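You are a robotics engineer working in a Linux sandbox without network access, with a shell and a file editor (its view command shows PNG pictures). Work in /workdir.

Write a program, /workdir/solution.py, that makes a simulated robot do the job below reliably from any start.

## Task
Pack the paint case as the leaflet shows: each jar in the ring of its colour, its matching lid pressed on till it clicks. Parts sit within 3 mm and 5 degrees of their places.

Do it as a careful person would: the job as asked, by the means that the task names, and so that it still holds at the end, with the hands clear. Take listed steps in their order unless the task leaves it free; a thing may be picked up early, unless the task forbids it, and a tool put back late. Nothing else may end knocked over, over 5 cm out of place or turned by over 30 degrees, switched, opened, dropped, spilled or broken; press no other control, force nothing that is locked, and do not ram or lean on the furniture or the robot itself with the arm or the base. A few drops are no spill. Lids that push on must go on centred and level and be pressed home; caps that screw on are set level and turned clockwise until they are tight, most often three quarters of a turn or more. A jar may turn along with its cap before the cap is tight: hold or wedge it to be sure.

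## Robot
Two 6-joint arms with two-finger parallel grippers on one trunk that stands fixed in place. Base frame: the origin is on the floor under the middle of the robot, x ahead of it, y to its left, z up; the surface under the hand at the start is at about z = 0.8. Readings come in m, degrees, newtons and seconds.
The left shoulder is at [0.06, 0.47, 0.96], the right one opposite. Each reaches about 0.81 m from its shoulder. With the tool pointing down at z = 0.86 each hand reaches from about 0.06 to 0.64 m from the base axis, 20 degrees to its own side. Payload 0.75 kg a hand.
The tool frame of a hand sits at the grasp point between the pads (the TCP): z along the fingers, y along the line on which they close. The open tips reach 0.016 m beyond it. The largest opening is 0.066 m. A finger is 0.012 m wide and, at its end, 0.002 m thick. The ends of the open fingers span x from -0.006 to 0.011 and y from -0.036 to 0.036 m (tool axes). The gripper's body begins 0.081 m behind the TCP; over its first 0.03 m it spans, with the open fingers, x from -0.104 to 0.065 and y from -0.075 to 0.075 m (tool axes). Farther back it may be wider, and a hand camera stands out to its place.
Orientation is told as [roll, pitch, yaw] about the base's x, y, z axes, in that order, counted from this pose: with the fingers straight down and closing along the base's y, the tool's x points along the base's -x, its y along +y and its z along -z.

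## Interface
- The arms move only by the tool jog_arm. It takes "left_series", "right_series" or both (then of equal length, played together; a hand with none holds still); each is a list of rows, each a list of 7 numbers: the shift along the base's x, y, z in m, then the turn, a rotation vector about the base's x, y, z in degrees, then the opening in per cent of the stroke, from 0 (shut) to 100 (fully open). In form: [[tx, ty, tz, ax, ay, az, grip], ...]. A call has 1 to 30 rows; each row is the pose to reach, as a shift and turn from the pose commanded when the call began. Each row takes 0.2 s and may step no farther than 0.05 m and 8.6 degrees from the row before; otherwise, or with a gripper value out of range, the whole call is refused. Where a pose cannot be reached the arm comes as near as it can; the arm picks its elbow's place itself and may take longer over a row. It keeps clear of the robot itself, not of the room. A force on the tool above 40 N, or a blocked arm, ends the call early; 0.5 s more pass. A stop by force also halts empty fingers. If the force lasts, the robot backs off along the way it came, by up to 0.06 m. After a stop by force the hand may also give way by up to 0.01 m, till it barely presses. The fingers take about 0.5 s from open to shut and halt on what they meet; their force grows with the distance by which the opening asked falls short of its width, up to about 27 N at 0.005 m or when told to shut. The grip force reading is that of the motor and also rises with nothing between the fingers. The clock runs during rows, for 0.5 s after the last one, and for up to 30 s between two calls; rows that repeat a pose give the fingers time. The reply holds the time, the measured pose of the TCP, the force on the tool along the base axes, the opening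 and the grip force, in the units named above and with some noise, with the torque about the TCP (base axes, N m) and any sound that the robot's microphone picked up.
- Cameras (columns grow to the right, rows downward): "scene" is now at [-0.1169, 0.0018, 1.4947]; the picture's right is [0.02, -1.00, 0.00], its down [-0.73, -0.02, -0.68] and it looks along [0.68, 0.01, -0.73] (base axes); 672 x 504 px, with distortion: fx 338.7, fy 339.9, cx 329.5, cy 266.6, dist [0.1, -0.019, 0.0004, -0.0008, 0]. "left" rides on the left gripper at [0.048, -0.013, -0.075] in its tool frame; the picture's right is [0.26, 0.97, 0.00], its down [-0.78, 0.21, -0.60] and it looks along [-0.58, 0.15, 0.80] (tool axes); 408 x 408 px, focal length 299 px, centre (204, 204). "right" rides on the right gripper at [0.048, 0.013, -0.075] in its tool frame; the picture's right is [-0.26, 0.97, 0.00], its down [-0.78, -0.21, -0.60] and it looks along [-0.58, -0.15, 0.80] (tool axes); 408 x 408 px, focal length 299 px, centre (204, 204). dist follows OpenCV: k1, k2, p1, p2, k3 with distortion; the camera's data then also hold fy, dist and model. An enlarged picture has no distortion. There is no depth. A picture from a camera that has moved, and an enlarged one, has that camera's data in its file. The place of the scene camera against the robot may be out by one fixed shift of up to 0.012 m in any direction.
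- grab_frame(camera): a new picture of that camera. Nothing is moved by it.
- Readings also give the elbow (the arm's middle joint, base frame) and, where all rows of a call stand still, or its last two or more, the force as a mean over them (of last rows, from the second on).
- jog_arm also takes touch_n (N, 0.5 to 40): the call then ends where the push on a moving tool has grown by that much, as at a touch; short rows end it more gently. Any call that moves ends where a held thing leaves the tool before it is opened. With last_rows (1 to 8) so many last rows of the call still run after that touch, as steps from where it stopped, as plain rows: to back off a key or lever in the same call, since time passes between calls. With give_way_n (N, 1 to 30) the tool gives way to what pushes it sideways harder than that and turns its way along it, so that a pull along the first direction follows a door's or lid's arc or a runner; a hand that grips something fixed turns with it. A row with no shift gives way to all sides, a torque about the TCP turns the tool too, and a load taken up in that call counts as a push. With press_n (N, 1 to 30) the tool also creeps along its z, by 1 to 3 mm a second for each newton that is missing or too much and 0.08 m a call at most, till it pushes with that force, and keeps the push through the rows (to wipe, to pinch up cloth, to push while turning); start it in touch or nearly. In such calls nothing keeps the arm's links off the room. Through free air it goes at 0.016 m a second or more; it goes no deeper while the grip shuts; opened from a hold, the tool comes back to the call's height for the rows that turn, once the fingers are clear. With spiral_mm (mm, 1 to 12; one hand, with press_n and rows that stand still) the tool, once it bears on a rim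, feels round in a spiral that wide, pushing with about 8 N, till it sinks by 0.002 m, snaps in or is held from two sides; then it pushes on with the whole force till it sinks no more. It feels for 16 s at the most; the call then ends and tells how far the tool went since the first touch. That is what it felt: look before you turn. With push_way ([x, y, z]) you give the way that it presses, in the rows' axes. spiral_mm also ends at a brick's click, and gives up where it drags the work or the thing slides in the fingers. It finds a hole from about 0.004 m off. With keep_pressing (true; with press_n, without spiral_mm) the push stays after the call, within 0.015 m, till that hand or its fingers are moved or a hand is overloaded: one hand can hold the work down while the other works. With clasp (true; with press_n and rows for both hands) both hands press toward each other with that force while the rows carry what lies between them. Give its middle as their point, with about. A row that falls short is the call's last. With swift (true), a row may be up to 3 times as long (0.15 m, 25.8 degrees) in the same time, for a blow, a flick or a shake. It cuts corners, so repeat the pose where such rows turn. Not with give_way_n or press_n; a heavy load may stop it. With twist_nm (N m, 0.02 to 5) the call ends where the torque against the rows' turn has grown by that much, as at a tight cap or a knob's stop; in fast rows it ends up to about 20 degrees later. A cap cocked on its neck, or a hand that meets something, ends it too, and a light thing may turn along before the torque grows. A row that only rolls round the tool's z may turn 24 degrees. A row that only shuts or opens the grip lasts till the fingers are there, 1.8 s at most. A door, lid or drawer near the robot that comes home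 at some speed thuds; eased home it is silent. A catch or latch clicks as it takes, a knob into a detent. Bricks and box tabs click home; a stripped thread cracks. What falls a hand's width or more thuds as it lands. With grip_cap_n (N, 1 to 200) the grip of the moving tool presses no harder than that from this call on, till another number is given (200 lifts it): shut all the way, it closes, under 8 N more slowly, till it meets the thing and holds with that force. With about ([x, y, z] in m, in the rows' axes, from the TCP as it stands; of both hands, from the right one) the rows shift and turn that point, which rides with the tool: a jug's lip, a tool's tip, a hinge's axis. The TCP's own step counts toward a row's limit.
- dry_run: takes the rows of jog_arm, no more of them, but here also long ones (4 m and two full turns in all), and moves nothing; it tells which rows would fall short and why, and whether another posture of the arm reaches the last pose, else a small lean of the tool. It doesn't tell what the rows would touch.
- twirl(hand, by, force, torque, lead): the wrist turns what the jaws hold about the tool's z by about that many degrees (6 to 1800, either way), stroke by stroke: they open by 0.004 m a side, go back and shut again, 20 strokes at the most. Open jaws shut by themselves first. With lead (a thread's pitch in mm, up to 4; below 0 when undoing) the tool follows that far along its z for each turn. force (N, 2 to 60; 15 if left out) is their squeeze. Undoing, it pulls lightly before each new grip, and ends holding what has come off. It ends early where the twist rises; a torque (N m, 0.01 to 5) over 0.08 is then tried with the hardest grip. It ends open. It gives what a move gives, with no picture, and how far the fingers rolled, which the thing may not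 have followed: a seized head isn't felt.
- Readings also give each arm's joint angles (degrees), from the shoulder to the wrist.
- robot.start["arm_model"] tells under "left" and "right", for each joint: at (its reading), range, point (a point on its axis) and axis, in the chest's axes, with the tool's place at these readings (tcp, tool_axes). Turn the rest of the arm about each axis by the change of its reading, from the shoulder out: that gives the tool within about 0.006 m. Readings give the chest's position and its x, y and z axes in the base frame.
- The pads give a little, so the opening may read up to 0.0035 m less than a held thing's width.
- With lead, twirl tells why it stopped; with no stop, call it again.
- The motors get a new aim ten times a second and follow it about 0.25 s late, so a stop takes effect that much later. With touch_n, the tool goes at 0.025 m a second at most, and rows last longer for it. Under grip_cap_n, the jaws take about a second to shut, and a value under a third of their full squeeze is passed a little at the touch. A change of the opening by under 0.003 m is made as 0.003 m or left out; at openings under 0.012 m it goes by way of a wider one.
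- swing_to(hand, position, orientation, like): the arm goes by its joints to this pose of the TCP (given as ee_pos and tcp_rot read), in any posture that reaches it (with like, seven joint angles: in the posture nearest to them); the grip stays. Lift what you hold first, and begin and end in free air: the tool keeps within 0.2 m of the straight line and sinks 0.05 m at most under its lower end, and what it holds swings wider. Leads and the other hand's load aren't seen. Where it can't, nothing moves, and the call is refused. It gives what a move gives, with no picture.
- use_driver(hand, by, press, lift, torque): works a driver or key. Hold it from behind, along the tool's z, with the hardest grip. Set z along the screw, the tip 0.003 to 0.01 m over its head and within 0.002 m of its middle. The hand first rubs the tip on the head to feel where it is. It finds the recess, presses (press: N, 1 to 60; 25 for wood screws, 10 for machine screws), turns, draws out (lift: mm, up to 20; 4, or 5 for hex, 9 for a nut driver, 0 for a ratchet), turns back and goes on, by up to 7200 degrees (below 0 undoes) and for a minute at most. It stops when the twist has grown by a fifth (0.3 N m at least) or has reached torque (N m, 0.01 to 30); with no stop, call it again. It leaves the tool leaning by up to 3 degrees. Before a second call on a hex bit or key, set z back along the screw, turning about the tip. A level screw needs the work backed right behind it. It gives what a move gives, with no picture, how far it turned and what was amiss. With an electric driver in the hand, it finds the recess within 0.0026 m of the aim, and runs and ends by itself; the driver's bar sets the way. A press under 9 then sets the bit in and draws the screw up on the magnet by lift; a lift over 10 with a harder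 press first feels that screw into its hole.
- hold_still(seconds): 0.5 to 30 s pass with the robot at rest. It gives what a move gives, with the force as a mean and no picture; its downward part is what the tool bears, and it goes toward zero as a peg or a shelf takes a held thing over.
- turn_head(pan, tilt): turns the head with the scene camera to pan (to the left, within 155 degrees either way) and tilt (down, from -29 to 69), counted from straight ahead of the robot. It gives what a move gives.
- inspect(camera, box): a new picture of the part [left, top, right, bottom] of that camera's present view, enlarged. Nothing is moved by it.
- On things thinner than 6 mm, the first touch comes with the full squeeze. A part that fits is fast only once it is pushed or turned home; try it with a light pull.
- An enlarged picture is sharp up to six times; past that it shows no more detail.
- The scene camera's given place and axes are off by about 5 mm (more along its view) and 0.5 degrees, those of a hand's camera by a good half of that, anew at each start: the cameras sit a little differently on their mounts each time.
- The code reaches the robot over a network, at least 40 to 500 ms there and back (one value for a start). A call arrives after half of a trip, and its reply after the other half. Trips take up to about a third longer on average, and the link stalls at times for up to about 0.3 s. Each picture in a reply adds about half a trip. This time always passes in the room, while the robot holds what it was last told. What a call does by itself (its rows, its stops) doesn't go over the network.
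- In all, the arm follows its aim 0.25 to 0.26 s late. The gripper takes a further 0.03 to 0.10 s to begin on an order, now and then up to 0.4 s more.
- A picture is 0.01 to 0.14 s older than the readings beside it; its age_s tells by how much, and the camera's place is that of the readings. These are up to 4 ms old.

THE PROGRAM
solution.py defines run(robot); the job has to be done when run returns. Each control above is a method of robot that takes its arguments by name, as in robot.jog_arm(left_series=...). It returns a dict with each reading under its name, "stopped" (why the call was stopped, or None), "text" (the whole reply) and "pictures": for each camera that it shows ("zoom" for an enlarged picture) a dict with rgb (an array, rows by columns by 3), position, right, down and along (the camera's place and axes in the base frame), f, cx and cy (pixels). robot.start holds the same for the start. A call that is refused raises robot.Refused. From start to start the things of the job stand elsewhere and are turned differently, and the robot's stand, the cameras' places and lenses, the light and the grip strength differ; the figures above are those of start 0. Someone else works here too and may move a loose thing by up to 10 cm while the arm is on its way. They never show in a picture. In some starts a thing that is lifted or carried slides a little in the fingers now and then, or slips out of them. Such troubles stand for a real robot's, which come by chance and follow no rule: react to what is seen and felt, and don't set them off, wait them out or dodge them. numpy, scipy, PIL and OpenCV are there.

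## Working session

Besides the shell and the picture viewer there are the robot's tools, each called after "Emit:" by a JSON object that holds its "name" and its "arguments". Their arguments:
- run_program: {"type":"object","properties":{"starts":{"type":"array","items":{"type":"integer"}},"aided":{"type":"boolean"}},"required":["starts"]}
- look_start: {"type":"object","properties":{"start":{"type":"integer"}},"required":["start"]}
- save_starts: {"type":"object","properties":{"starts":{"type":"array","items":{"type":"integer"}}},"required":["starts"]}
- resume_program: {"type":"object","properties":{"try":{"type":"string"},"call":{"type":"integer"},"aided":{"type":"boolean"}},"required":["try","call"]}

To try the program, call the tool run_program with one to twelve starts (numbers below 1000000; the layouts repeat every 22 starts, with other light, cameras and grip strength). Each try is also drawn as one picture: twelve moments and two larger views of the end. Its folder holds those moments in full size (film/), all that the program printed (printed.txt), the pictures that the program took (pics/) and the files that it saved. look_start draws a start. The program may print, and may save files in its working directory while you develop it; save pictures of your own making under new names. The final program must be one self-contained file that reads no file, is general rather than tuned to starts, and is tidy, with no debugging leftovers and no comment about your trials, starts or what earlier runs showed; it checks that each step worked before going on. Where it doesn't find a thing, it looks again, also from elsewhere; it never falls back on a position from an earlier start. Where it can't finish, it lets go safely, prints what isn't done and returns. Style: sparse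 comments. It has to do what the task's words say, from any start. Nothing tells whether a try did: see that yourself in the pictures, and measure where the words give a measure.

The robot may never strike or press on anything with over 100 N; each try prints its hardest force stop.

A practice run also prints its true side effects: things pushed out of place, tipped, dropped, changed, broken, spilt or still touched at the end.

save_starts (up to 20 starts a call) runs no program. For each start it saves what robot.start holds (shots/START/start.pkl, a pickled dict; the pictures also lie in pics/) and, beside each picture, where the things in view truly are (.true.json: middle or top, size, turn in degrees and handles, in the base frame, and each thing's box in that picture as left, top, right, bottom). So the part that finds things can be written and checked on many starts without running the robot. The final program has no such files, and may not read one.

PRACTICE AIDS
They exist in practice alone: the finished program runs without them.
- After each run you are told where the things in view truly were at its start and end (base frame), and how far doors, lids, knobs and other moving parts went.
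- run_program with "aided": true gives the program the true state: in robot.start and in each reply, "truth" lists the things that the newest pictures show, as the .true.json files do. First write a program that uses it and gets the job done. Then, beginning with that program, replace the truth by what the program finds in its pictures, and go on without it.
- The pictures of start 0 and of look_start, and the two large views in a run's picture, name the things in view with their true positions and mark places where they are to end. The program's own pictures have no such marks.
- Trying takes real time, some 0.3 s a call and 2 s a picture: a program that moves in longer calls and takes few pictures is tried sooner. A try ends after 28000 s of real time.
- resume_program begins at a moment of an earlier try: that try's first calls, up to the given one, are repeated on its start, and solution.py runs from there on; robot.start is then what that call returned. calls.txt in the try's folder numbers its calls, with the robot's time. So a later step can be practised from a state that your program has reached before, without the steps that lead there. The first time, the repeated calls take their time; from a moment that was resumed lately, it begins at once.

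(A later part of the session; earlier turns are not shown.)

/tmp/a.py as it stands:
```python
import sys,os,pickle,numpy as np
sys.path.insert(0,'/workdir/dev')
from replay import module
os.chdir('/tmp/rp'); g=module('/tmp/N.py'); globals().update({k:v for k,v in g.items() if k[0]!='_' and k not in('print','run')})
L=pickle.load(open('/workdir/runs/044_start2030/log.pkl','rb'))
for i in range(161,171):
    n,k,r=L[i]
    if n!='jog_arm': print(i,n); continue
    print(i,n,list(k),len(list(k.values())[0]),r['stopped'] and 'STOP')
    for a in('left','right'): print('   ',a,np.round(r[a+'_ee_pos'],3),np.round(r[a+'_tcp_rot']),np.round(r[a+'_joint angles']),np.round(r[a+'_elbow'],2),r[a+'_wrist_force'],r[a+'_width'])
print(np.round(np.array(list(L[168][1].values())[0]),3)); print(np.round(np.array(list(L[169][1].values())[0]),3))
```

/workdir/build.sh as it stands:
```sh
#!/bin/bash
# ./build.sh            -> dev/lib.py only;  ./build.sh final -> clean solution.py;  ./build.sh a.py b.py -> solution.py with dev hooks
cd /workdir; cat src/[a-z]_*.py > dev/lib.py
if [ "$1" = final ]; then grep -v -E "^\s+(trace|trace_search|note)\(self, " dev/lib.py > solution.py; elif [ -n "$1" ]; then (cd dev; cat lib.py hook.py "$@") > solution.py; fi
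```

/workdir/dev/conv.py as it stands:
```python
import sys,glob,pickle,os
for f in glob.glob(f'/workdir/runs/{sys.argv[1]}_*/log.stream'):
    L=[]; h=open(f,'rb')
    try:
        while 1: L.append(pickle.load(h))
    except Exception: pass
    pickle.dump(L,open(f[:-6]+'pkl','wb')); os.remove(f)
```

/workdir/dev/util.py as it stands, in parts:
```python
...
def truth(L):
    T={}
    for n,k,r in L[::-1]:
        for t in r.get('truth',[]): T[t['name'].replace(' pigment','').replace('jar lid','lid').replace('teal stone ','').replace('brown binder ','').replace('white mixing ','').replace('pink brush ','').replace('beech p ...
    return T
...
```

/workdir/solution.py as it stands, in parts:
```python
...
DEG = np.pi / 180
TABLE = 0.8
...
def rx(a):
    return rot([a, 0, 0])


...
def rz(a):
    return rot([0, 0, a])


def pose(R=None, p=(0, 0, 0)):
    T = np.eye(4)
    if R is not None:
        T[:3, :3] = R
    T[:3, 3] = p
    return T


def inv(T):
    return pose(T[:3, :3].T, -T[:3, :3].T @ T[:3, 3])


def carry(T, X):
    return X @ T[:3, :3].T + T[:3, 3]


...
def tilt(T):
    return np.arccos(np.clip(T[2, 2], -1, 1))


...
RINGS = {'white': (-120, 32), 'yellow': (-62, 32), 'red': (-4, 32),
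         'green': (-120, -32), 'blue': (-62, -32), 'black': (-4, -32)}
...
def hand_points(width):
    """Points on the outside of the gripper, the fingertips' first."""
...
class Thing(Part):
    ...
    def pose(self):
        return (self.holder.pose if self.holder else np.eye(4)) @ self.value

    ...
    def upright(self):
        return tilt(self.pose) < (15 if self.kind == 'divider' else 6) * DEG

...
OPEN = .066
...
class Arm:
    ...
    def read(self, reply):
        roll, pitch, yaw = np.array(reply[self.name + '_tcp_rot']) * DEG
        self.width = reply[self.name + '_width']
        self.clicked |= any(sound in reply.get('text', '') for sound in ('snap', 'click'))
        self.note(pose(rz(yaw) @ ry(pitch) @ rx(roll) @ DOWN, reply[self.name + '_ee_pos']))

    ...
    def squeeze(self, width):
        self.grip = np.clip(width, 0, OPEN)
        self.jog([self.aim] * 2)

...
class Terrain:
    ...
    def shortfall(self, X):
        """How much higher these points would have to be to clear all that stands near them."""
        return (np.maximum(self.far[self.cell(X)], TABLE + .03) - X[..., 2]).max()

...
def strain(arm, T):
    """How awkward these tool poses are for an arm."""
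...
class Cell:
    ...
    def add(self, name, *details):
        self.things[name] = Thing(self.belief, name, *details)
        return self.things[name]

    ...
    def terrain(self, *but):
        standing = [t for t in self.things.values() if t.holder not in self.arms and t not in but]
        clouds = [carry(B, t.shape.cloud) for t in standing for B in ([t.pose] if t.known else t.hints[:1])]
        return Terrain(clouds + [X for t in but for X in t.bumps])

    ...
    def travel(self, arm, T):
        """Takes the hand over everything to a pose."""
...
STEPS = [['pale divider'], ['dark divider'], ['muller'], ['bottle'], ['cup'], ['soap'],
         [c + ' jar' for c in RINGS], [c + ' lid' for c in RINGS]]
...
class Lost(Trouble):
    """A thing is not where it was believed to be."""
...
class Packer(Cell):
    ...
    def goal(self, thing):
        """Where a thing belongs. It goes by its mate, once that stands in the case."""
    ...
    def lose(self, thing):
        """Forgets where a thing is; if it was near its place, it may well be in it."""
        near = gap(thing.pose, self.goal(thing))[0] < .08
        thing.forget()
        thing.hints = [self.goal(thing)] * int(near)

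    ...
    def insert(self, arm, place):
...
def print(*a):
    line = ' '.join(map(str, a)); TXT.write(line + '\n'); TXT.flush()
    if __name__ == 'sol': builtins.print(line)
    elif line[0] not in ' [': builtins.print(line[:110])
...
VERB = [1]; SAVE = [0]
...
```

```bash
cd /workdir && cat > /tmp/e3.py <<'EOF'
import sys; sys.path.insert(0,'/workdir/dev'); from ed import sub,cut
sub('c',"(0, 0, 'any', 0, 0), (16.5, 0, c, 1, .6)","(0, 0, top, .5, 0), (16.5, 0, c, 1, .6)")
sub('g','''    leans = [(20, 6, upright), (52, 8, upright[:1]), (90, 12, upright[:1])][:2 if thing.kind == 'lid' else 3]
''','''    leans = [(20, 6, upright), (52, 8, upright[:1]), (90, 12, upright[:1])]
    leans = leans[:2] if thing.kind == 'lid' and thing.home is None else leans
''')
EOF
python3 /tmp/e3.py; cat > dev/drop2.py <<'EOF'
VERB[0]=1; SAVE[0]=0
# practice: lids are let go in odd attitudes, then the normal logic has to recover
_deliver = Packer.deliver; DROPPED = set(); RNG = []
_begin = Packer.begin
def begin(self):
    _begin(self)
    RNG.append(np.random.default_rng(int(abs(self.case.pose[0, 3]) * 1e6)))
    cs = list(RNG[0].permutation(list(RINGS))[:3])
    STEPS[:] = [[c + ' jar' for c in cs], [c + ' lid' for c in cs]]
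Packer.begin = begin
def deliver(self, arm):
    thing, rng = arm.load, RNG[0]
    if thing.kind == 'lid' and thing.name not in DROPPED:
        DROPPED.add(thing.name)
        A = thing.pose; way = (self.goal(thing) - A)[:3, 3] * [1, 1, 0]
        for _ in range(400):
            a = rng.uniform(0, 2 * np.pi); lean = rng.uniform(LO, HI) * DEG
            B = pose(rz(a) @ rx(lean) @ rz(rng.uniform(0, 2 * np.pi)), A[:3, 3] + way * rng.uniform(0, .9))
            B[2, 3] = TABLE + rng.uniform(.09, .16); T = B @ inv(thing.value)
            if strain(arm, T) < 8 and self.terrain().shortfall(carry(T, hand_points(OPEN))) < -.005 and abs(B[0, 3] - self.case.pose[0, 3]) < .06: break
        else: return _deliver(self, arm)
        self.travel(arm, T); arm.squeeze(.06); self.robot.hold_still(seconds=2)
        arm.load = None; self.lose(thing)
        raise Lost(f'dropped {thing.name} {lean / DEG:.0f}')
    _deliver(self, arm)
Packer.deliver = deliver
_search = Packer.search
def search(self, pic, thing):
    r = _search(self, pic, thing)
    if thing.name in DROPPED:
        t = self.robot.truth.get(thing.name)
        if t: print(' TRUE', thing.name, t['centre'], t['tilt'], t['call'])
        if r: print(' GOT', carry(thing.pose, thing.shape.middle) * 1e3, round(tilt(thing.pose) / DEG))
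    return r
Packer.search = search
LO, HI = 60, 115
EOF
./build.sh drop2.py; python3 dev/unused.py; python3 -c "import ast;ast.parse(open('solution.py').read())"
```

```text
unused def __getattr__
unused const SHORT
stored never loaded set()
undefined {'time', 'pickle', 'builtins'}
long [2370, 2381, 2384, 2385, 2393, 2394, 2400, 2405, 2408, 2410, 2411, 2415, 2429, 2449] lines 2465
```

Emit:
{"name": "run_program", "arguments": {"starts": [2024,2027,2029,2030], "aided": true}}

```text
start 2024: the program ran to its end; ended at 1472 s after 725 calls; force stops 0; side effects: pc lid5 on the floor; picture: runs/045_start2024/film.png
truly, at the start (base frame, m): beech paint case middle [0.47, -0.001, 0.817], turned -96.0 degrees; white pigment jar middle [0.47, 0.384, 0.831], turned -90.0 degrees; yellow pigment jar middle [0.57, 0.323, 0.831], turned -31.0 degrees; red pigment jar middle [0.54, 0.456, 0.831], turned -90.0 degrees; green pigment jar middle [0.603, 0.256, 0.826], turned 166.0 degrees; blue pigment jar middle [0.481, 0.487, 0.831], turned 134.0 degrees; black pigment jar middle [0.526, 0.388, 0.831], turned 139.0 degrees; pale divider middle [0.5, -0.275, 0.828], turned -90.0 degrees; dark divider middle [0.55, -0.275, 0.828], turned -90.0 degrees; teal stone muller middle [0.522, -0.451, 0.841], turned 79.0 degrees; brown binder bottle middle [0.37, -0.243, 0.851], turned -89.0 degrees; white mixing cup middle [0.454, -0.394, 0.836], turned 92.0 degrees; pink brush soap middle [0.459, -0.274, 0.837], turned 171.0 degrees; white jar lid middle [0.395, 0.502, 0.812], turned 68.0 degrees; yellow jar lid middle [0.392, 0.363, 0.814], turned 127.0 degrees; red jar lid middle [0.47, 0.24, 0.814], turned -90.0 degrees
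truly, at the end (base frame, m): beech paint case middle [0.47, -0.001, 0.817], turned -96.0 degrees; white pigment jar middle [0.513, 0.116, 0.832], turned -127.0 degrees; yellow pigment jar middle [0.508, 0.057, 0.832], turned -67.0 degrees; red pigment jar middle [0.54, 0.456, 0.831], turned -90.0 degrees; green pigment jar middle [0.603, 0.256, 0.826], turned 166.0 degrees; blue pigment jar middle [0.481, 0.487, 0.831], turned 134.0 degrees; black pigment jar middle [0.439, 0.007, 0.832], turned 101.0 degrees; pale divider middle [0.5, -0.275, 0.828], turned -90.0 degrees; dark divider middle [0.55, -0.275, 0.828], turned -90.0 degrees; teal stone muller middle [0.522, -0.451, 0.841], turned 79.0 degrees; brown binder bottle middle [0.37, -0.243, 0.851], turned -89.0 degrees; white mixing cup middle [0.454, -0.394, 0.836], turned 92.0 degrees; pink brush soap middle [0.459, -0.274, 0.837], turned 171.0 degrees; white jar lid middle [0.513, 0.116, 0.852], turned -111.0 degrees; yellow jar lid middle [0.508, 0.057, 0.852], turned 112.0 degrees; red jar lid middle [0.469, 0.24, 0.814], turned -91.0 degrees
dropped yellow lid 82
dropped black lid 78
the black lid was not found
the black lid was not found
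the black lid was not found
the black lid was not found
the black lid has to be taken in another way
dropped white lid 61
the black lid has to be taken in another way
the black lid is out of reach
the black lid was not found
the black lid was not found
the black lid was not found
the black lid was not found
the black lid was not found
the black lid was not found
the black lid was not found
Not done: black lid
END calls 725 t=1451 clock=1472 309900

start 2027: the program ran to its end; ended at 1668 s after 861 calls; force stops 0; side effects: none; picture: runs/045_start2027/film.png
truly, at the start (base frame, m): beech paint case middle [0.478, 0.053, 0.817], turned -88.0 degrees; white pigment jar middle [0.478, 0.424, 0.831], turned -141.0 degrees; yellow pigment jar middle [0.613, 0.362, 0.818], turned 93.0 degrees; red pigment jar middle [0.547, 0.54, 0.831], turned -70.0 degrees; green pigment jar middle [0.54, 0.29, 0.831], turned -90.0 degrees; blue pigment jar middle [0.473, 0.525, 0.831], turned -102.0 degrees; black pigment jar middle [0.613, 0.45, 0.818], turned -87.0 degrees; pale divider middle [0.494, -0.233, 0.828], turned -85.0 degrees; dark divider middle [0.544, -0.229, 0.828], turned -85.0 degrees; teal stone muller middle [0.526, -0.356, 0.844], turned -85.0 degrees; brown binder bottle middle [0.431, -0.158, 0.851], turned -37.0 degrees; white mixing cup middle [0.356, -0.365, 0.832], turned -43.0 degrees; pink brush soap middle [0.35, -0.271, 0.834], turned -83.0 degrees; white jar lid middle [0.384, 0.501, 0.814], turned 24.0 degrees; yellow jar lid middle [0.373, 0.373, 0.814], turned -93.0 degrees; red jar lid middle [0.441, 0.303, 0.814], turned -110.0 degrees
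truly, at the end (base frame, m): beech paint case middle [0.48, 0.052, 0.817], turned -88.0 degrees; white pigment jar middle [0.506, 0.173, 0.832], turned -179.0 degrees; yellow pigment jar middle [0.508, 0.115, 0.832], turned 157.0 degrees; red pigment jar middle [0.546, 0.54, 0.831], turned -71.0 degrees; green pigment jar middle [0.537, 0.29, 0.831], turned -90.0 degrees; blue pigment jar middle [0.472, 0.525, 0.831], turned -103.0 degrees; black pigment jar middle [0.447, 0.055, 0.832], turned 21.0 degrees; pale divider middle [0.494, -0.233, 0.828], turned -85.0 degrees; dark divider middle [0.544, -0.229, 0.828], turned -85.0 degrees; teal stone muller middle [0.526, -0.356, 0.844], turned -85.0 degrees; brown binder bottle middle [0.431, -0.158, 0.851], turned -37.0 degrees; white mixing cup middle [0.356, -0.365, 0.832], turned -43.0 degrees; pink brush soap middle [0.35, -0.271, 0.834], turned -83.0 degrees; white jar lid middle [0.506, 0.173, 0.852], turned -101.0 degrees; yellow jar lid middle [0.508, 0.115, 0.852], turned 36.0 degrees; red jar lid middle [0.438, 0.304, 0.814], turned -110.0 degrees
the left arm was stopped: stopped in row 9 (left hand): the held thing left the tool; the commanded pose is no
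the yellow jar is not where it was
the yellow jar is not where it was
dropped yellow lid 86
the yellow lid does not go in
dropped black lid 71
something is in the way of the fingers at the black lid
the black lid has to be taken in another way
something is in the way of the fingers at the black lid
the black lid has to be taken in another way
something is in the way of the fingers at the black lid
the black lid cannot be handed over
the black lid cannot be handed over
the black lid cannot be handed over
the black lid has to be taken in another way
the black lid cannot be handed over
the black lid cannot be handed over
dropped white lid 67
the right camera does not show the white lid
the right camera does not show the white lid
The case is packed.
END calls 861 t=1717 clock=1668 306036

start 2029: the program ran to its end; ended at 600 s after 336 calls; force stops 0; side effects: none; picture: runs/045_start2029/film.png
truly, at the start (base frame, m): beech paint case middle [0.45, 0.058, 0.817], turned -96.0 degrees; white pigment jar middle [0.42, 0.434, 0.831], turned -90.0 degrees; yellow pigment jar middle [0.49, 0.362, 0.831], turned -90.0 degrees; red pigment jar middle [0.539, 0.546, 0.827], turned 118.0 degrees; green pigment jar middle [0.49, 0.29, 0.831], turned -90.0 degrees; blue pigment jar middle [0.441, 0.493, 0.831], turned 20.0 degrees; black pigment jar middle [0.521, 0.426, 0.831], turned 171.0 degrees; pale divider middle [0.436, -0.231, 0.828], turned -90.0 degrees; dark divider middle [0.486, -0.231, 0.828], turned -90.0 degrees; teal stone muller middle [0.502, -0.385, 0.844], turned 135.0 degrees; brown binder bottle middle [0.341, -0.165, 0.851], turned 175.0 degrees; white mixing cup middle [0.355, -0.386, 0.836], turned 107.0 degrees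; pink brush soap middle [0.394, -0.238, 0.837], turned -179.0 degrees; white jar lid middle [0.321, 0.543, 0.811], turned 171.0 degrees; yellow jar lid middle [0.331, 0.369, 0.814], turned -156.0 degrees; red jar lid middle [0.42, 0.29, 0.814], turned -90.0 degrees
truly, at the end (base frame, m): beech paint case middle [0.45, 0.058, 0.817], turned -96.0 degrees; white pigment jar middle [0.493, 0.174, 0.832], turned -146.0 degrees; yellow pigment jar middle [0.49, 0.362, 0.831], turned -90.0 degrees; red pigment jar middle [0.481, 0.058, 0.832], turned 65.0 degrees; green pigment jar middle [0.43, 0.181, 0.832], turned -130.0 degrees; blue pigment jar middle [0.441, 0.493, 0.831], turned 20.0 degrees; black pigment jar middle [0.521, 0.426, 0.831], turned 171.0 degrees; pale divider middle [0.436, -0.231, 0.828], turned -90.0 degrees; dark divider middle [0.486, -0.231, 0.828], turned -90.0 degrees; teal stone muller middle [0.502, -0.385, 0.844], turned 135.0 degrees; brown binder bottle middle [0.341, -0.165, 0.851], turned 175.0 degrees; white mixing cup middle [0.355, -0.386, 0.836], turned 107.0 degrees; pink brush soap middle [0.394, -0.238, 0.837], turned -179.0 degrees; white jar lid middle [0.493, 0.174, 0.852], turned -110.0 degrees; yellow jar lid middle [0.331, 0.369, 0.814], turned -156.0 degrees; red jar lid middle [0.481, 0.058, 0.852], turned -44.0 degrees
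dropped red lid 79
dropped white lid 70
dropped green lid 77
the green lid is not where it was
The case is packed.
END calls 336 t=665 clock=600 278292

start 2030: the program ran to its end; ended at 1226 s after 825 calls; force stops 0; side effects: pc lid2 is still touched; picture: runs/045_start2030/film.png
truly, at the start (base frame, m): beech paint case middle [0.38, 0.01, 0.817], turned -90.0 degrees; white pigment jar middle [0.37, 0.384, 0.831], turned -90.0 degrees; yellow pigment jar middle [0.44, 0.312, 0.831], turned -90.0 degrees; red pigment jar middle [0.463, 0.51, 0.827], turned -144.0 degrees; green pigment jar middle [0.49, 0.424, 0.827], turned -78.0 degrees; blue pigment jar middle [0.342, 0.461, 0.831], turned -49.0 degrees; black pigment jar middle [0.43, 0.41, 0.831], turned -5.0 degrees; pale divider middle [0.4, -0.275, 0.828], turned -90.0 degrees; dark divider middle [0.45, -0.275, 0.828], turned -90.0 degrees; teal stone muller middle [0.438, -0.403, 0.844], turned 67.0 degrees; brown binder bottle middle [0.33, -0.198, 0.851], turned 144.0 degrees; white mixing cup middle [0.3, -0.432, 0.836], turned -67.0 degrees; pink brush soap middle [0.307, -0.299, 0.837], turned 11.0 degrees; white jar lid middle [0.264, 0.452, 0.813], turned 54.0 degrees; yellow jar lid middle [0.293, 0.323, 0.814], turned 106.0 degrees; red jar lid middle [0.311, 0.217, 0.814], turned 81.0 degrees
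truly, at the end (base frame, m): beech paint case middle [0.372, 0.017, 0.817], turned -89.0 degrees; white pigment jar middle [0.37, 0.384, 0.831], turned -90.0 degrees; yellow pigment jar middle [0.44, 0.312, 0.831], turned -90.0 degrees; red pigment jar middle [0.405, 0.023, 0.832], turned 104.0 degrees; green pigment jar middle [0.49, 0.424, 0.827], turned -78.0 degrees; blue pigment jar middle [0.339, 0.078, 0.832], turned -113.0 degrees; black pigment jar middle [0.341, 0.021, 0.832], turned -43.0 degrees; pale divider middle [0.4, -0.275, 0.828], turned -90.0 degrees; dark divider middle [0.45, -0.275, 0.828], turned -90.0 degrees; teal stone muller middle [0.438, -0.403, 0.844], turned 67.0 degrees; brown binder bottle middle [0.33, -0.198, 0.851], turned 144.0 degrees; white mixing cup middle [0.3, -0.432, 0.836], turned -67.0 degrees; pink brush soap middle [0.307, -0.299, 0.837], turned 11.0 degrees; white jar lid middle [0.264, 0.452, 0.813], turned 54.0 degrees; yellow jar lid middle [0.293, 0.323, 0.814], turned 106.0 degrees; red jar lid middle [0.293, -0.492, 1.132], turned 77.0 degrees
the red lid is not where it was
dropped red lid 88
something is in the way of the fingers at the red lid
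something is in the way of the fingers at the red lid
something is in the way of the fingers at the red lid
something is in the way of the fingers at the red lid
the red lid cannot be handed over
the red lid cannot be handed over
the red lid cannot be handed over
the red lid has to be taken in another way
something is in the way of the fingers at the red lid
something is in the way of the fingers at the red lid
dropped black lid 66
something is in the way of the fingers at the black lid
the black lid has to be taken in another way
the black lid is out of reach
something is in the way of the fingers at the black lid
something is in the way of the fingers at the black lid
something is in the way of the fingers at the black lid
something is in the way of the fingers at the black lid
the fingers did not close well on the black lid
the black lid has to be taken in another way
dropped blue lid 63
the blue lid is out of reach
the blue lid is out of reach
the blue lid is out of reach
the blue lid is out of reach
the red lid has to be taken in another way
something is in the way of the fingers at the red lid
something is in the way of the fingers at the red lid
the red lid does not go in
the red lid cannot be handed over
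the red lid cannot be handed over
the red lid has to be taken in another way
the red lid has to be taken in another way
the red lid has to be taken in another way
the red lid has to be taken in another way
the red lid has to be taken in another way
the red lid has to be taken in another way
Not done: black lid, red lid
END calls 825 t=1356 clock=1226 303520
```

```bash
cd /workdir && python3 dev/conv.py 045; for s in 2024 2027; do echo "=== $s"; grep -v -E "peck|ready|press |lag|sunk|placed" runs/045_start$s/log.txt | awk '/dropped/{p=1} p' | cut -c1-190 | head -90; done
```

```text
=== 2024
dropped yellow lid 82
  search s yellow lid [(0.76, 176, (506, 333)), (0.76, 176, (506, 333)), (0.75, 176, (502, 331))]
 TRUE yellow lid [0.5, 0.338, 0.814] 180 124
 GOT [506.15 333.02 814.52] 176
  search l yellow lid [(0.8, 174, (509, 332)), (0.79, 176, (509, 332)), (0.79, 176, (509, 332))]
 TRUE yellow lid [0.5, 0.338, 0.814] 180 126
 GOT [507.89 334.2  812.67] 175
[135] fetch yellow lid left cost 22.0 lean 172 pinch [ 0.  -0.   5.6] tilt 175 stops 10 t=313 clock=224
  [144] grasp yellow lid [-1.32  0.95  0.76  0.17  0.2   0.12] lean 8 z 0.8199
  [147] swing yellow lid 0.47/0.96 0.27/0.96 0.26/0.96 0.37/0.97 0.37/0.97 0.48/0.96 0.47/0.96 0.47/0.96 0.18/0.97 0.21/0.98 0.28/0.95 0.36/0.95
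  [147] deliver yellow lid cost 1014.6 stop 0 w 36.7 
  [147] meeting yellow lid left at [ 0.46 -0.05  1.03] up [ 0.   -0.91 -0.42] long [1. 0. 0.] giver z [ 0.14 -0.89 -0.42] taker z [-0.    0.92 -0.39] pinch [0. 0. 8.]
  [160] swing yellow lid 0.46/0.97 0.13/0.98 0.09/0.98 0.10/0.98 0.14/0.97 0.18/0.97 0.46/0.97 0.44/0.96 0.32/0.98 0.29/0.98 0.10/0.97 0.12/0.99
  [160] deliver yellow lid cost 1.3 stop 0 w 36.7 
   [163] right yellow jar share 0.42 paint 0.25 d [ 0.95 -0.21 -0.55] [-0.1  -0.43 -0.06] mah 1.7 LOST [30.08 36.01 43.13  0.31  0.7   0.92  0.1   0.17  0.3 ]
  [188] pressed yellow lid [ 0.79 -1.05  1.02  0.29  0.24  0.  ] true@188 [ 0.59 -0.6  -0.3 ] tilt 0
[188] fetch black lid left cost 0.8 lean 16 pinch [0. 0. 8.] tilt 1 stops 1 t=406 clock=312
  [195] grasp black lid [-1.74  0.63 -0.78  0.11  0.47  0.08] lean 16 z 0.8087
dropped black lid 78
  search s black lid [(0.11, 107, (541, 152)), (0.11, 92, (209, -57)), (0.06, 24, (201, -73))]
  search s black lid [(0.11, 107, (541, 152)), (0.11, 92, (209, -57)), (0.06, 24, (201, -73))]
  search l black lid [(0.17, 17, (485, 2)), (0.16, 15, (488, 1)), (0.13, 46, (486, 2))]
  search l black lid [(0.21, 26, (492, 2)), (0.08, 15, (494, 5)), (0.07, 172, (491, 5))]
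  search r black lid [(0.21, 16, (720, -374)), (0.15, 92, (692, -377)), (0.13, 97, (669, -200))]
  search r black lid [(-0.11, 52, (514, 34)), (-0.12, 128, (507, 27)), (-0.12, 90, (523, 9))]
  search l black lid [(-0.1, 20, (583, 293)), (-0.11, 52, (579, 293)), (-0.11, 52, (576, 292))]
  search l black lid [(0.01, 56, (472, 309)), (0.01, 56, (472, 309)), (-0.0, 96, (478, 309))]
  search l black lid [(-0.02, 1, (403, 226)), (-0.05, 103, (460, 228)), (-0.05, 78, (471, 229))]
  search r black lid [(0.23, 88, (685, -54)), (0.22, 85, (666, -54)), (0.21, 87, (693, -54))]
  search l black lid [(0.09, 105, (590, 268)), (0.04, 76, (580, 268)), (0.02, 139, (592, 259))]
  search l black lid [(0.35, 2, (481, -1)), (0.34, 7, (474, -1)), (0.12, 180, (480, -2))]
  search r black lid [(-0.08, 20, (480, 5)), (-0.12, 156, (483, 2)), (-0.12, 20, (401, -246))]
  search r black lid [(0.09, 47, (691, -382)), (0.08, 46, (687, -381)), (0.06, 51, (689, -385))]
the black lid was not found
  search s black lid [(0.45, 119, (263, 13)), (0.45, 61, (253, 13)), (0.13, 102, (541, 150))]
 GOT [257.48  15.26 818.19] 119
  search l black lid [(0.22, 65, (206, -61)), (0.2, 115, (216, -60)), (0.14, 58, (247, 16))]
  search l black lid [(0.29, 57, (250, 11)), (0.28, 57, (250, 11)), (0.2, 91, (649, -61))]
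  search l black lid [(0.3, 66, (250, 14)), (0.29, 70, (251, 11)), (0.13, 65, (250, 13))]
  search r black lid [(0.06, 92, (515, -185)), (0.06, 92, (509, -184)), (0.06, 90, (718, -201))]
  search r black lid [(0.0, 83, (511, -234)), (-0.05, 95, (500, -228)), (-0.05, 57, (704, -206))]
  search l black lid [(-0.06, 119, (264, 13)), (-0.06, 119, (263, 15)), (-0.06, 61, (252, 13))]
  search l black lid [(-0.02, 25, (478, 309)), (-0.06, 119, (264, 13)), (-0.06, 119, (263, 15))]
  search l black lid [(0.09, 145, (401, 230)), (0.08, 24, (401, 228)), (0.0, 161, (401, 232))]
  search r black lid [(0.26, 99, (693, -51)), (0.26, 99, (693, -51)), (0.21, 1, (502, -6))]
  search l black lid [(0.22, 61, (575, 270)), (0.19, 119, (584, 266)), (-0.04, 27, (478, 241))]
  search l black lid [(0.38, 3, (484, -1)), (0.36, 14, (470, -1)), (0.19, 178, (483, 0))]
  search r black lid [(0.14, 22, (709, -401)), (0.13, 0, (718, -406)), (-0.01, 61, (705, -404))]
  search r black lid [(0.16, 13, (709, -383)), (0.08, 49, (702, -375)), (-0.01, 167, (709, -380))]
the black lid was not found
  search s black lid [(0.4, 120, (264, 15)), (0.4, 120, (263, 15)), (0.39, 119, (263, 13))]
  search s black lid [(0.4, 120, (264, 15)), (0.4, 120, (264, 15)), (0.4, 120, (264, 15))]
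  search l black lid [(0.21, 66, (205, -73)), (0.2, 50, (673, -53)), (0.13, 115, (216, -72))]
  search l black lid [(0.18, 92, (663, -62)), (0.11, 56, (250, 11)), (0.11, 55, (250, 16))]
  search l black lid [(0.22, 1, (501, -1)), (0.19, 14, (490, 4)), (0.18, 12, (492, 3))]
  search r black lid [(0.23, 52, (695, -376)), (0.18, 19, (712, -384)), (0.15, 103, (485, -182))]
  search r black lid [(0.25, 12, (714, -382)), (0.23, 0, (721, -382)), (0.14, 42, (703, -361))]
  search l black lid [(0.16, 92, (628, 245)), (0.11, 91, (641, 254)), (-0.11, 52, (527, 122))]
  search l black lid [(0.01, 55, (471, 309)), (-0.05, 89, (477, 311)), (-0.05, 88, (465, 313))]
  search l black lid [(-0.03, 22, (474, 240)), (-0.06, 95, (477, 235)), (-0.07, 86, (467, 246))]
  search r black lid [(0.36, 86, (420, -24)), (0.33, 94, (421, -12)), (0.3, 85, (676, -47))]
  search l black lid [(0.05, 39, (400, 229)), (0.03, 134, (407, 228)), (0.01, 29, (400, 224))]
  search l black lid [(0.19, 88, (679, -63)), (0.19, 88, (677, -63)), (0.19, 88, (676, -63))]
  search r black lid [(0.21, 1, (718, -388)), (0.16, 10, (713, -393)), (-0.04, 180, (718, -384))]
  search r black lid [(0.13, 50, (700, -382)), (0.08, 89, (691, -378)), (0.07, 51, (689, -379))]
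the black lid was not found
  search s black lid [(0.27, 119, (263, 13)), (0.26, 120, (264, 15)), (0.26, 120, (264, 15))]
  search s black lid [(0.27, 120, (264, 13)), (0.26, 120, (264, 15)), (0.26, 120, (264, 15))]
  search l black lid [(0.15, 111, (701, -59)), (0.11, 64, (698, -56)), (0.06, 57, (251, 16))]
  search l black lid [(0.19, 86, (660, -55)), (0.12, 95, (660, -67)), (0.06, 59, (255, 13))]
  search l black lid [(0.15, 51, (397, 225)), (0.11, 128, (397, 214)), (0.11, 91, (388, 211))]
  search r black lid [(0.13, 12, (311, 76)), (0.08, 150, (398, 209)), (0.07, 168, (310, 80))]
  search r black lid [(0.27, 45, (695, -382)), (0.25, 21, (712, -382)), (0.24, 136, (705, -381))]
  search l black lid [(0.07, 92, (627, 255)), (0.02, 87, (637, 263)), (-0.11, 52, (526, 82))]
  search l black lid [(0.07, 127, (480, 320)), (0.05, 126, (480, 320)), (0.05, 91, (464, 319))]
  search l black lid [(0.11, 27, (401, 225)), (0.06, 43, (502, 11)), (0.03, 160, (504, 8))]
  search r black lid [(0.38, 86, (696, -48)), (0.37, 86, (420, -25)), (0.35, 93, (421, -13))]
  search l black lid [(-0.03, 52, (558, 23)), (-0.03, 20, (556, 11)), (-0.04, 13, (475, 237))]
  search l black lid [(0.18, 89, (678, -63)), (0.18, 89, (677, -63)), (0.18, 89, (677, -63))]
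  search r black lid [(0.18, 23, (710, -386)), (0.18, 0, (720, -385)), (0.14, 26, (707, -387))]
  search r black lid [(0.1, 57, (704, -372)), (-0.08, 126, (697, -379)), (-0.14, 52, (415, -264))]
the black lid was not found
  search s black lid [(0.44, 20, (428, -4)), (0.37, 159, (428, 0)), (0.3, 120, (265, 15))]
 GOT [426.89  -1.31 845.79] 19
  search r black lid [(0.58, 21, (428, -4)), (0.57, 21, (428, -5)), (0.49, 161, (425, -1))]
 GOT [429.14  -2.61 842.51] 20
[371] fetch black lid right cost 1.7 lean 32 pinch [0.  0.  9.5] tilt 20 stops 1 t=784 clock=725
the black lid has to be taken in another way
[376] fetch white lid left cost 1.0 lean 16 pinch [0.  0.  9.5] tilt 14 stops 1 t=790 clock=734
  [384] grasp white lid [-0.71  0.37  0.75 -0.02 -0.01 -0.33] lean 2 z 0.8070
=== 2027
dropped yellow lid 86
  search s yellow lid [(0.86, 162, (488, 245)), (0.86, 162, (488, 244)), (0.86, 162, (487, 244))]
 TRUE yellow lid [0.504, 0.243, 0.812] 162 315
 GOT [487.42 246.35 816.15] 162
  search l yellow lid [(0.86, 162, (492, 247)), (0.86, 162, (492, 247)), (0.86, 162, (492, 247))]
 TRUE yellow lid [0.504, 0.243, 0.812] 162 317
 GOT [491.75 248.13 811.54] 162
[326] fetch yellow lid left cost 24.5 lean 164 pinch [ 0.  -0.   3.6] tilt 162 stops 16 t=695 clock=629
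  [335] grasp yellow lid [ 0.88  0.2   0.48 -0.06 -0.28  0.21] lean 2 z 0.8188
  [338] deliver yellow lid cost 1013.4 stop 0 w 36.1 
  [338] meeting yellow lid left at [0.46 0.05 1.03] up [-0.23 -0.88 -0.42] long [ 0.89 -0.02 -0.45] giver z [ 0.02 -0.85 -0.53] taker z [-0.13  0.94 -0.3 ] pinch [0.  0.  9.5]
  [351] swing yellow lid 0.41/0.94 0.13/0.94 0.09/0.94 0.09/0.97 0.08/0.94 0.22/0.96 0.41/0.94 0.32/0.93 0.30/0.98 0.23/0.99 0.13/0.97 0.09/0.98
  [351] deliver yellow lid cost 2.3 stop 0 w 36.1 
the yellow lid does not go in
  [417] deliver yellow lid cost 3.6 stop 0 w 36.1 
  [456] pressed yellow lid [-0.72 -0.11  0.92 -0.1   0.41  0.  ] true@456 [-0.41 -0.08 -0.3 ] tilt 0
[456] fetch black lid left cost 0.4 lean 8 pinch [0. 0. 8.] tilt 1 stops 1 t=967 clock=879
  [463] grasp black lid [-0.89 -0.   -1.43  0.18  0.22  0.11] lean 8 z 0.8082
  [466] swing black lid 0.42/0.94 0.27/0.94 0.33/0.94 0.27/0.94 0.33/0.95 0.38/0.95 0.42/0.94 0.41/0.95 0.22/0.94 0.17/0.95 0.23/0.98 0.34/0.96
dropped black lid 71
  search s black lid [(0.44, 96, (426, 174)), (0.44, 2, (429, 176)), (0.42, 17, (424, 176))]
 GOT [428.79 176.31 829.18] 3
  search l black lid [(0.58, 81, (428, 172)), (0.54, 82, (427, 172)), (0.51, 16, (425, 178))]
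 GOT [427.85 172.79 838.04] 82
[481] fetch black lid left cost 3.1 lean 32 pinch [0. 0. 8.] tilt 82 stops 1 t=1018 clock=934
something is in the way of the fingers at the black lid
[498] fetch black lid left cost 4.3 lean 48 pinch [0. 0. 8.] tilt 75 stops 18 t=1043 clock=959
the black lid has to be taken in another way
[512] fetch black lid left cost 33.7 lean 90 pinch [0.  0.  6.5] tilt 88 stops 18 t=1065 clock=986
something is in the way of the fingers at the black lid
[531] fetch black lid left cost 22.9 lean 48 pinch [0.  0.  9.5] tilt 87 stops 18 t=1089 clock=1016
the black lid has to be taken in another way
[545] fetch black lid left cost 39.1 lean 100 pinch [0.  0.  9.5] tilt 91 stops 18 t=1111 clock=1043
something is in the way of the fingers at the black lid
[566] fetch black lid left cost 39.3 lean 90 pinch [0.  0.  9.5] tilt 89 stops 18 t=1140 clock=1082
  [575] grasp black lid [-0.54  1.01  3.14  0.11  0.02 -0.4 ] lean 1 z 0.8322
  [578] deliver black lid cost 1003.6 stop 0 w 36.1 
the black lid cannot be handed over
  [579] deliver black lid cost 1003.6 stop 0 w 36.1 
the black lid cannot be handed over
  [579] deliver black lid cost 1003.6 stop 0 w 36.1 
the black lid cannot be handed over
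  [579] deliver black lid cost 1003.6 stop 0 w 36.1 
the black lid has to be taken in another way
[602] fetch black lid left cost 30.1 lean 90 pinch [0.  0.  6.5] tilt 90 stops 19 t=1202 clock=1143
  [611] grasp black lid [-0.38  0.71  2.89  0.06  0.06 -0.17] lean 0 z 0.8285
  [614] deliver black lid cost 1003.6 stop 0 w 36.5 
the black lid cannot be handed over
  [615] deliver black lid cost 1003.6 stop 0 w 36.5 
the black lid cannot be handed over
  search l white lid [(0.67, 5, (371, 505)), (0.66, 5, (371, 505)), (0.66, 4, (369, 506))]
[630] fetch white lid left cost 0.2 lean 0 pinch [0.  0.  6.5] tilt 4 stops 1 t=1254 clock=1200
  [637] grasp white lid [-1.03 -0.1   1.01 -0.23  0.09 -0.13] lean 0 z 0.8094
dropped white lid 67
  search s white lid [(0.93, 180, (399, 457)), (0.93, 179, (392, 452)), (0.72, 170, (389, 449))]
 TRUE white lid [0.408, 0.449, 0.814] 180 653
 GOT [398.29 457.26 810.49] 180
  search l white lid [(0.89, 179, (396, 456)), (0.89, 179, (396, 456)), (0.89, 179, (396, 456))]
 TRUE white lid [0.408, 0.449, 0.814] 180 655
 GOT [394.96 454.36 814.79] 179
[664] fetch white lid left cost 24.6 lean 180 pinch [ 0.  -0.   5.6] tilt 179 stops 17 t=1312 clock=1257
  [673] grasp white lid [-0.32  0.74  0.35 -0.16 -0.24 -0.12] lean 0 z 0.8212
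  [676] deliver white lid cost 1015.7 stop 0 w 36.1 
  [676] meeting white lid left at [0.46 0.05 1.03] up [ 0.   -0.91 -0.42] long [1. 0. 0.] giver z [ 0.02 -0.91 -0.42] taker z [-0.    0.97 -0.26] pinch [-0.  0.  8.]
   [679] right white lid share 0.63 paint 0.18 d [0.57 1.44 3.56] [0.08 0.4  0.18] mah 2.3 LOST [ 32.82  33.66 195.19   0.05   0.34   0.35   0.4    0.41   0.81]
the right camera does not show the white lid
  [682] deliver white lid cost 1015.7 stop 0 w 36.1 
  [682] meeting white lid left at [0.46 0.05 1.03] up [ 0.   -0.91 -0.42] long [1. 0. 0.] giver z [ 0.02 -0.91 -0.42] taker z [-0.    0.99 -0.12] pinch [0. 0. 8.]
   [685] right white lid share 0.58 paint 0.05 d [-0.94 -0.2   4.07] [1.12 0.06 0.07] mah 2.4 LOST [32.13 33.03 34.17  0.28  0.32  0.33  0.47  0.48  0.51]
the right camera does not show the white lid
  [688] deliver white lid cost 1015.7 stop 0 w 36.1 
  [688] meeting white lid left at [0.46 0.05 1.03] up [-0.23 -0.88 -0.42] long [ 0.97 -0.26  0.  ] giver z [-0.22 -0.88 -0.42] taker z [ 0.25  0.93 -0.26] pinch [-0.  0.  8.]
  [701] swing white lid 0.34/0.95 0.22/0.97 0.15/0.97 0.13/0.97 0.16/0.97 0.23/0.96 0.34/0.95 0.17/0.96 0.11/0.95 0.24/0.99 0.21/1.00 0.15/0.99
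  [701] deliver white lid cost 4.9 stop 13 w 36.1 [0.   0.   1.   0.34 0.13 0.8 ]
[714] fetch white lid left cost 0.2 lean 0 pinch [0. 0. 8.] tilt 0 stops 1 t=1452 clock=1385
  [723] grasp white lid [-0.57 -0.89 -0.39 -0.15  0.1  -0.26] lean 0 z 0.8015
  [726] deliver white lid cost 0.0 stop 0 w 36.9 
  [767] pressed white lid [ 0.47 -0.79  1.78  1.83 -2.63  0.  ] true@767 [ 0.25 -0.99 -0.3 ] tilt 0
  [772] review black jar [-0.43  0.3  -0.29  0.28 -0.04  0.  ] true@772 [-0.15 -0.88 -0.  ] tilt 0
  [772] review yellow lid [-0.74 -0.04  0.91 -0.13  0.46  0.  ] true@772 [-0.45 -1.09 -0.3 ] tilt 0
  [772] review white lid [ 0.49 -0.97  1.74  2.9  -1.84  0.  ] true@772 [ 0.26 -1.   -0.3 ] tilt 0
[780] fetch black lid left cost 35.1 lean 112 pinch [0.  0.  6.5] tilt 90 stops 18 t=1564 clock=1496
  [790] grasp black lid [ 1.15 -0.06  4.9  -0.18 -0.57  0.17] lean 23 z 0.8272
  [793] deliver black lid cost 1005.9 stop 0 w 36.1 
  [793] meeting black lid left at [ 0.4  -0.05  1.03] up [ 0.45 -0.78  0.42] long [ 0.21 -0.37 -0.91] giver z [ 0.37 -0.63 -0.68] taker z [-0.33  0.85 -0.42] pinch [0. 0. 8.]
  [807] deliver black lid cost 4.4 stop 17 w 36.1 [0.   0.   1.   0.35 0.01 0.8 ]
  [809] swing black lid 0.38/0.95 0.31/0.96 0.31/0.96 0.26/0.95 0.25/0.96 0.33/0.94 0.38/0.95 0.38/0.95 0.17/0.95 0.08/0.96 0.29/0.97 0.27/0.96
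[818] fetch black lid left cost 0.4 lean 8 pinch [0. 0. 8.] tilt 0 stops 1 t=1645 clock=1582
  [826] grasp black lid [ 0.34 -0.5   1.2  -0.2  -0.16 -0.26] lean 8 z 0.8021
  [829] deliver black lid cost 0.1 stop 0 w 36.9 
```

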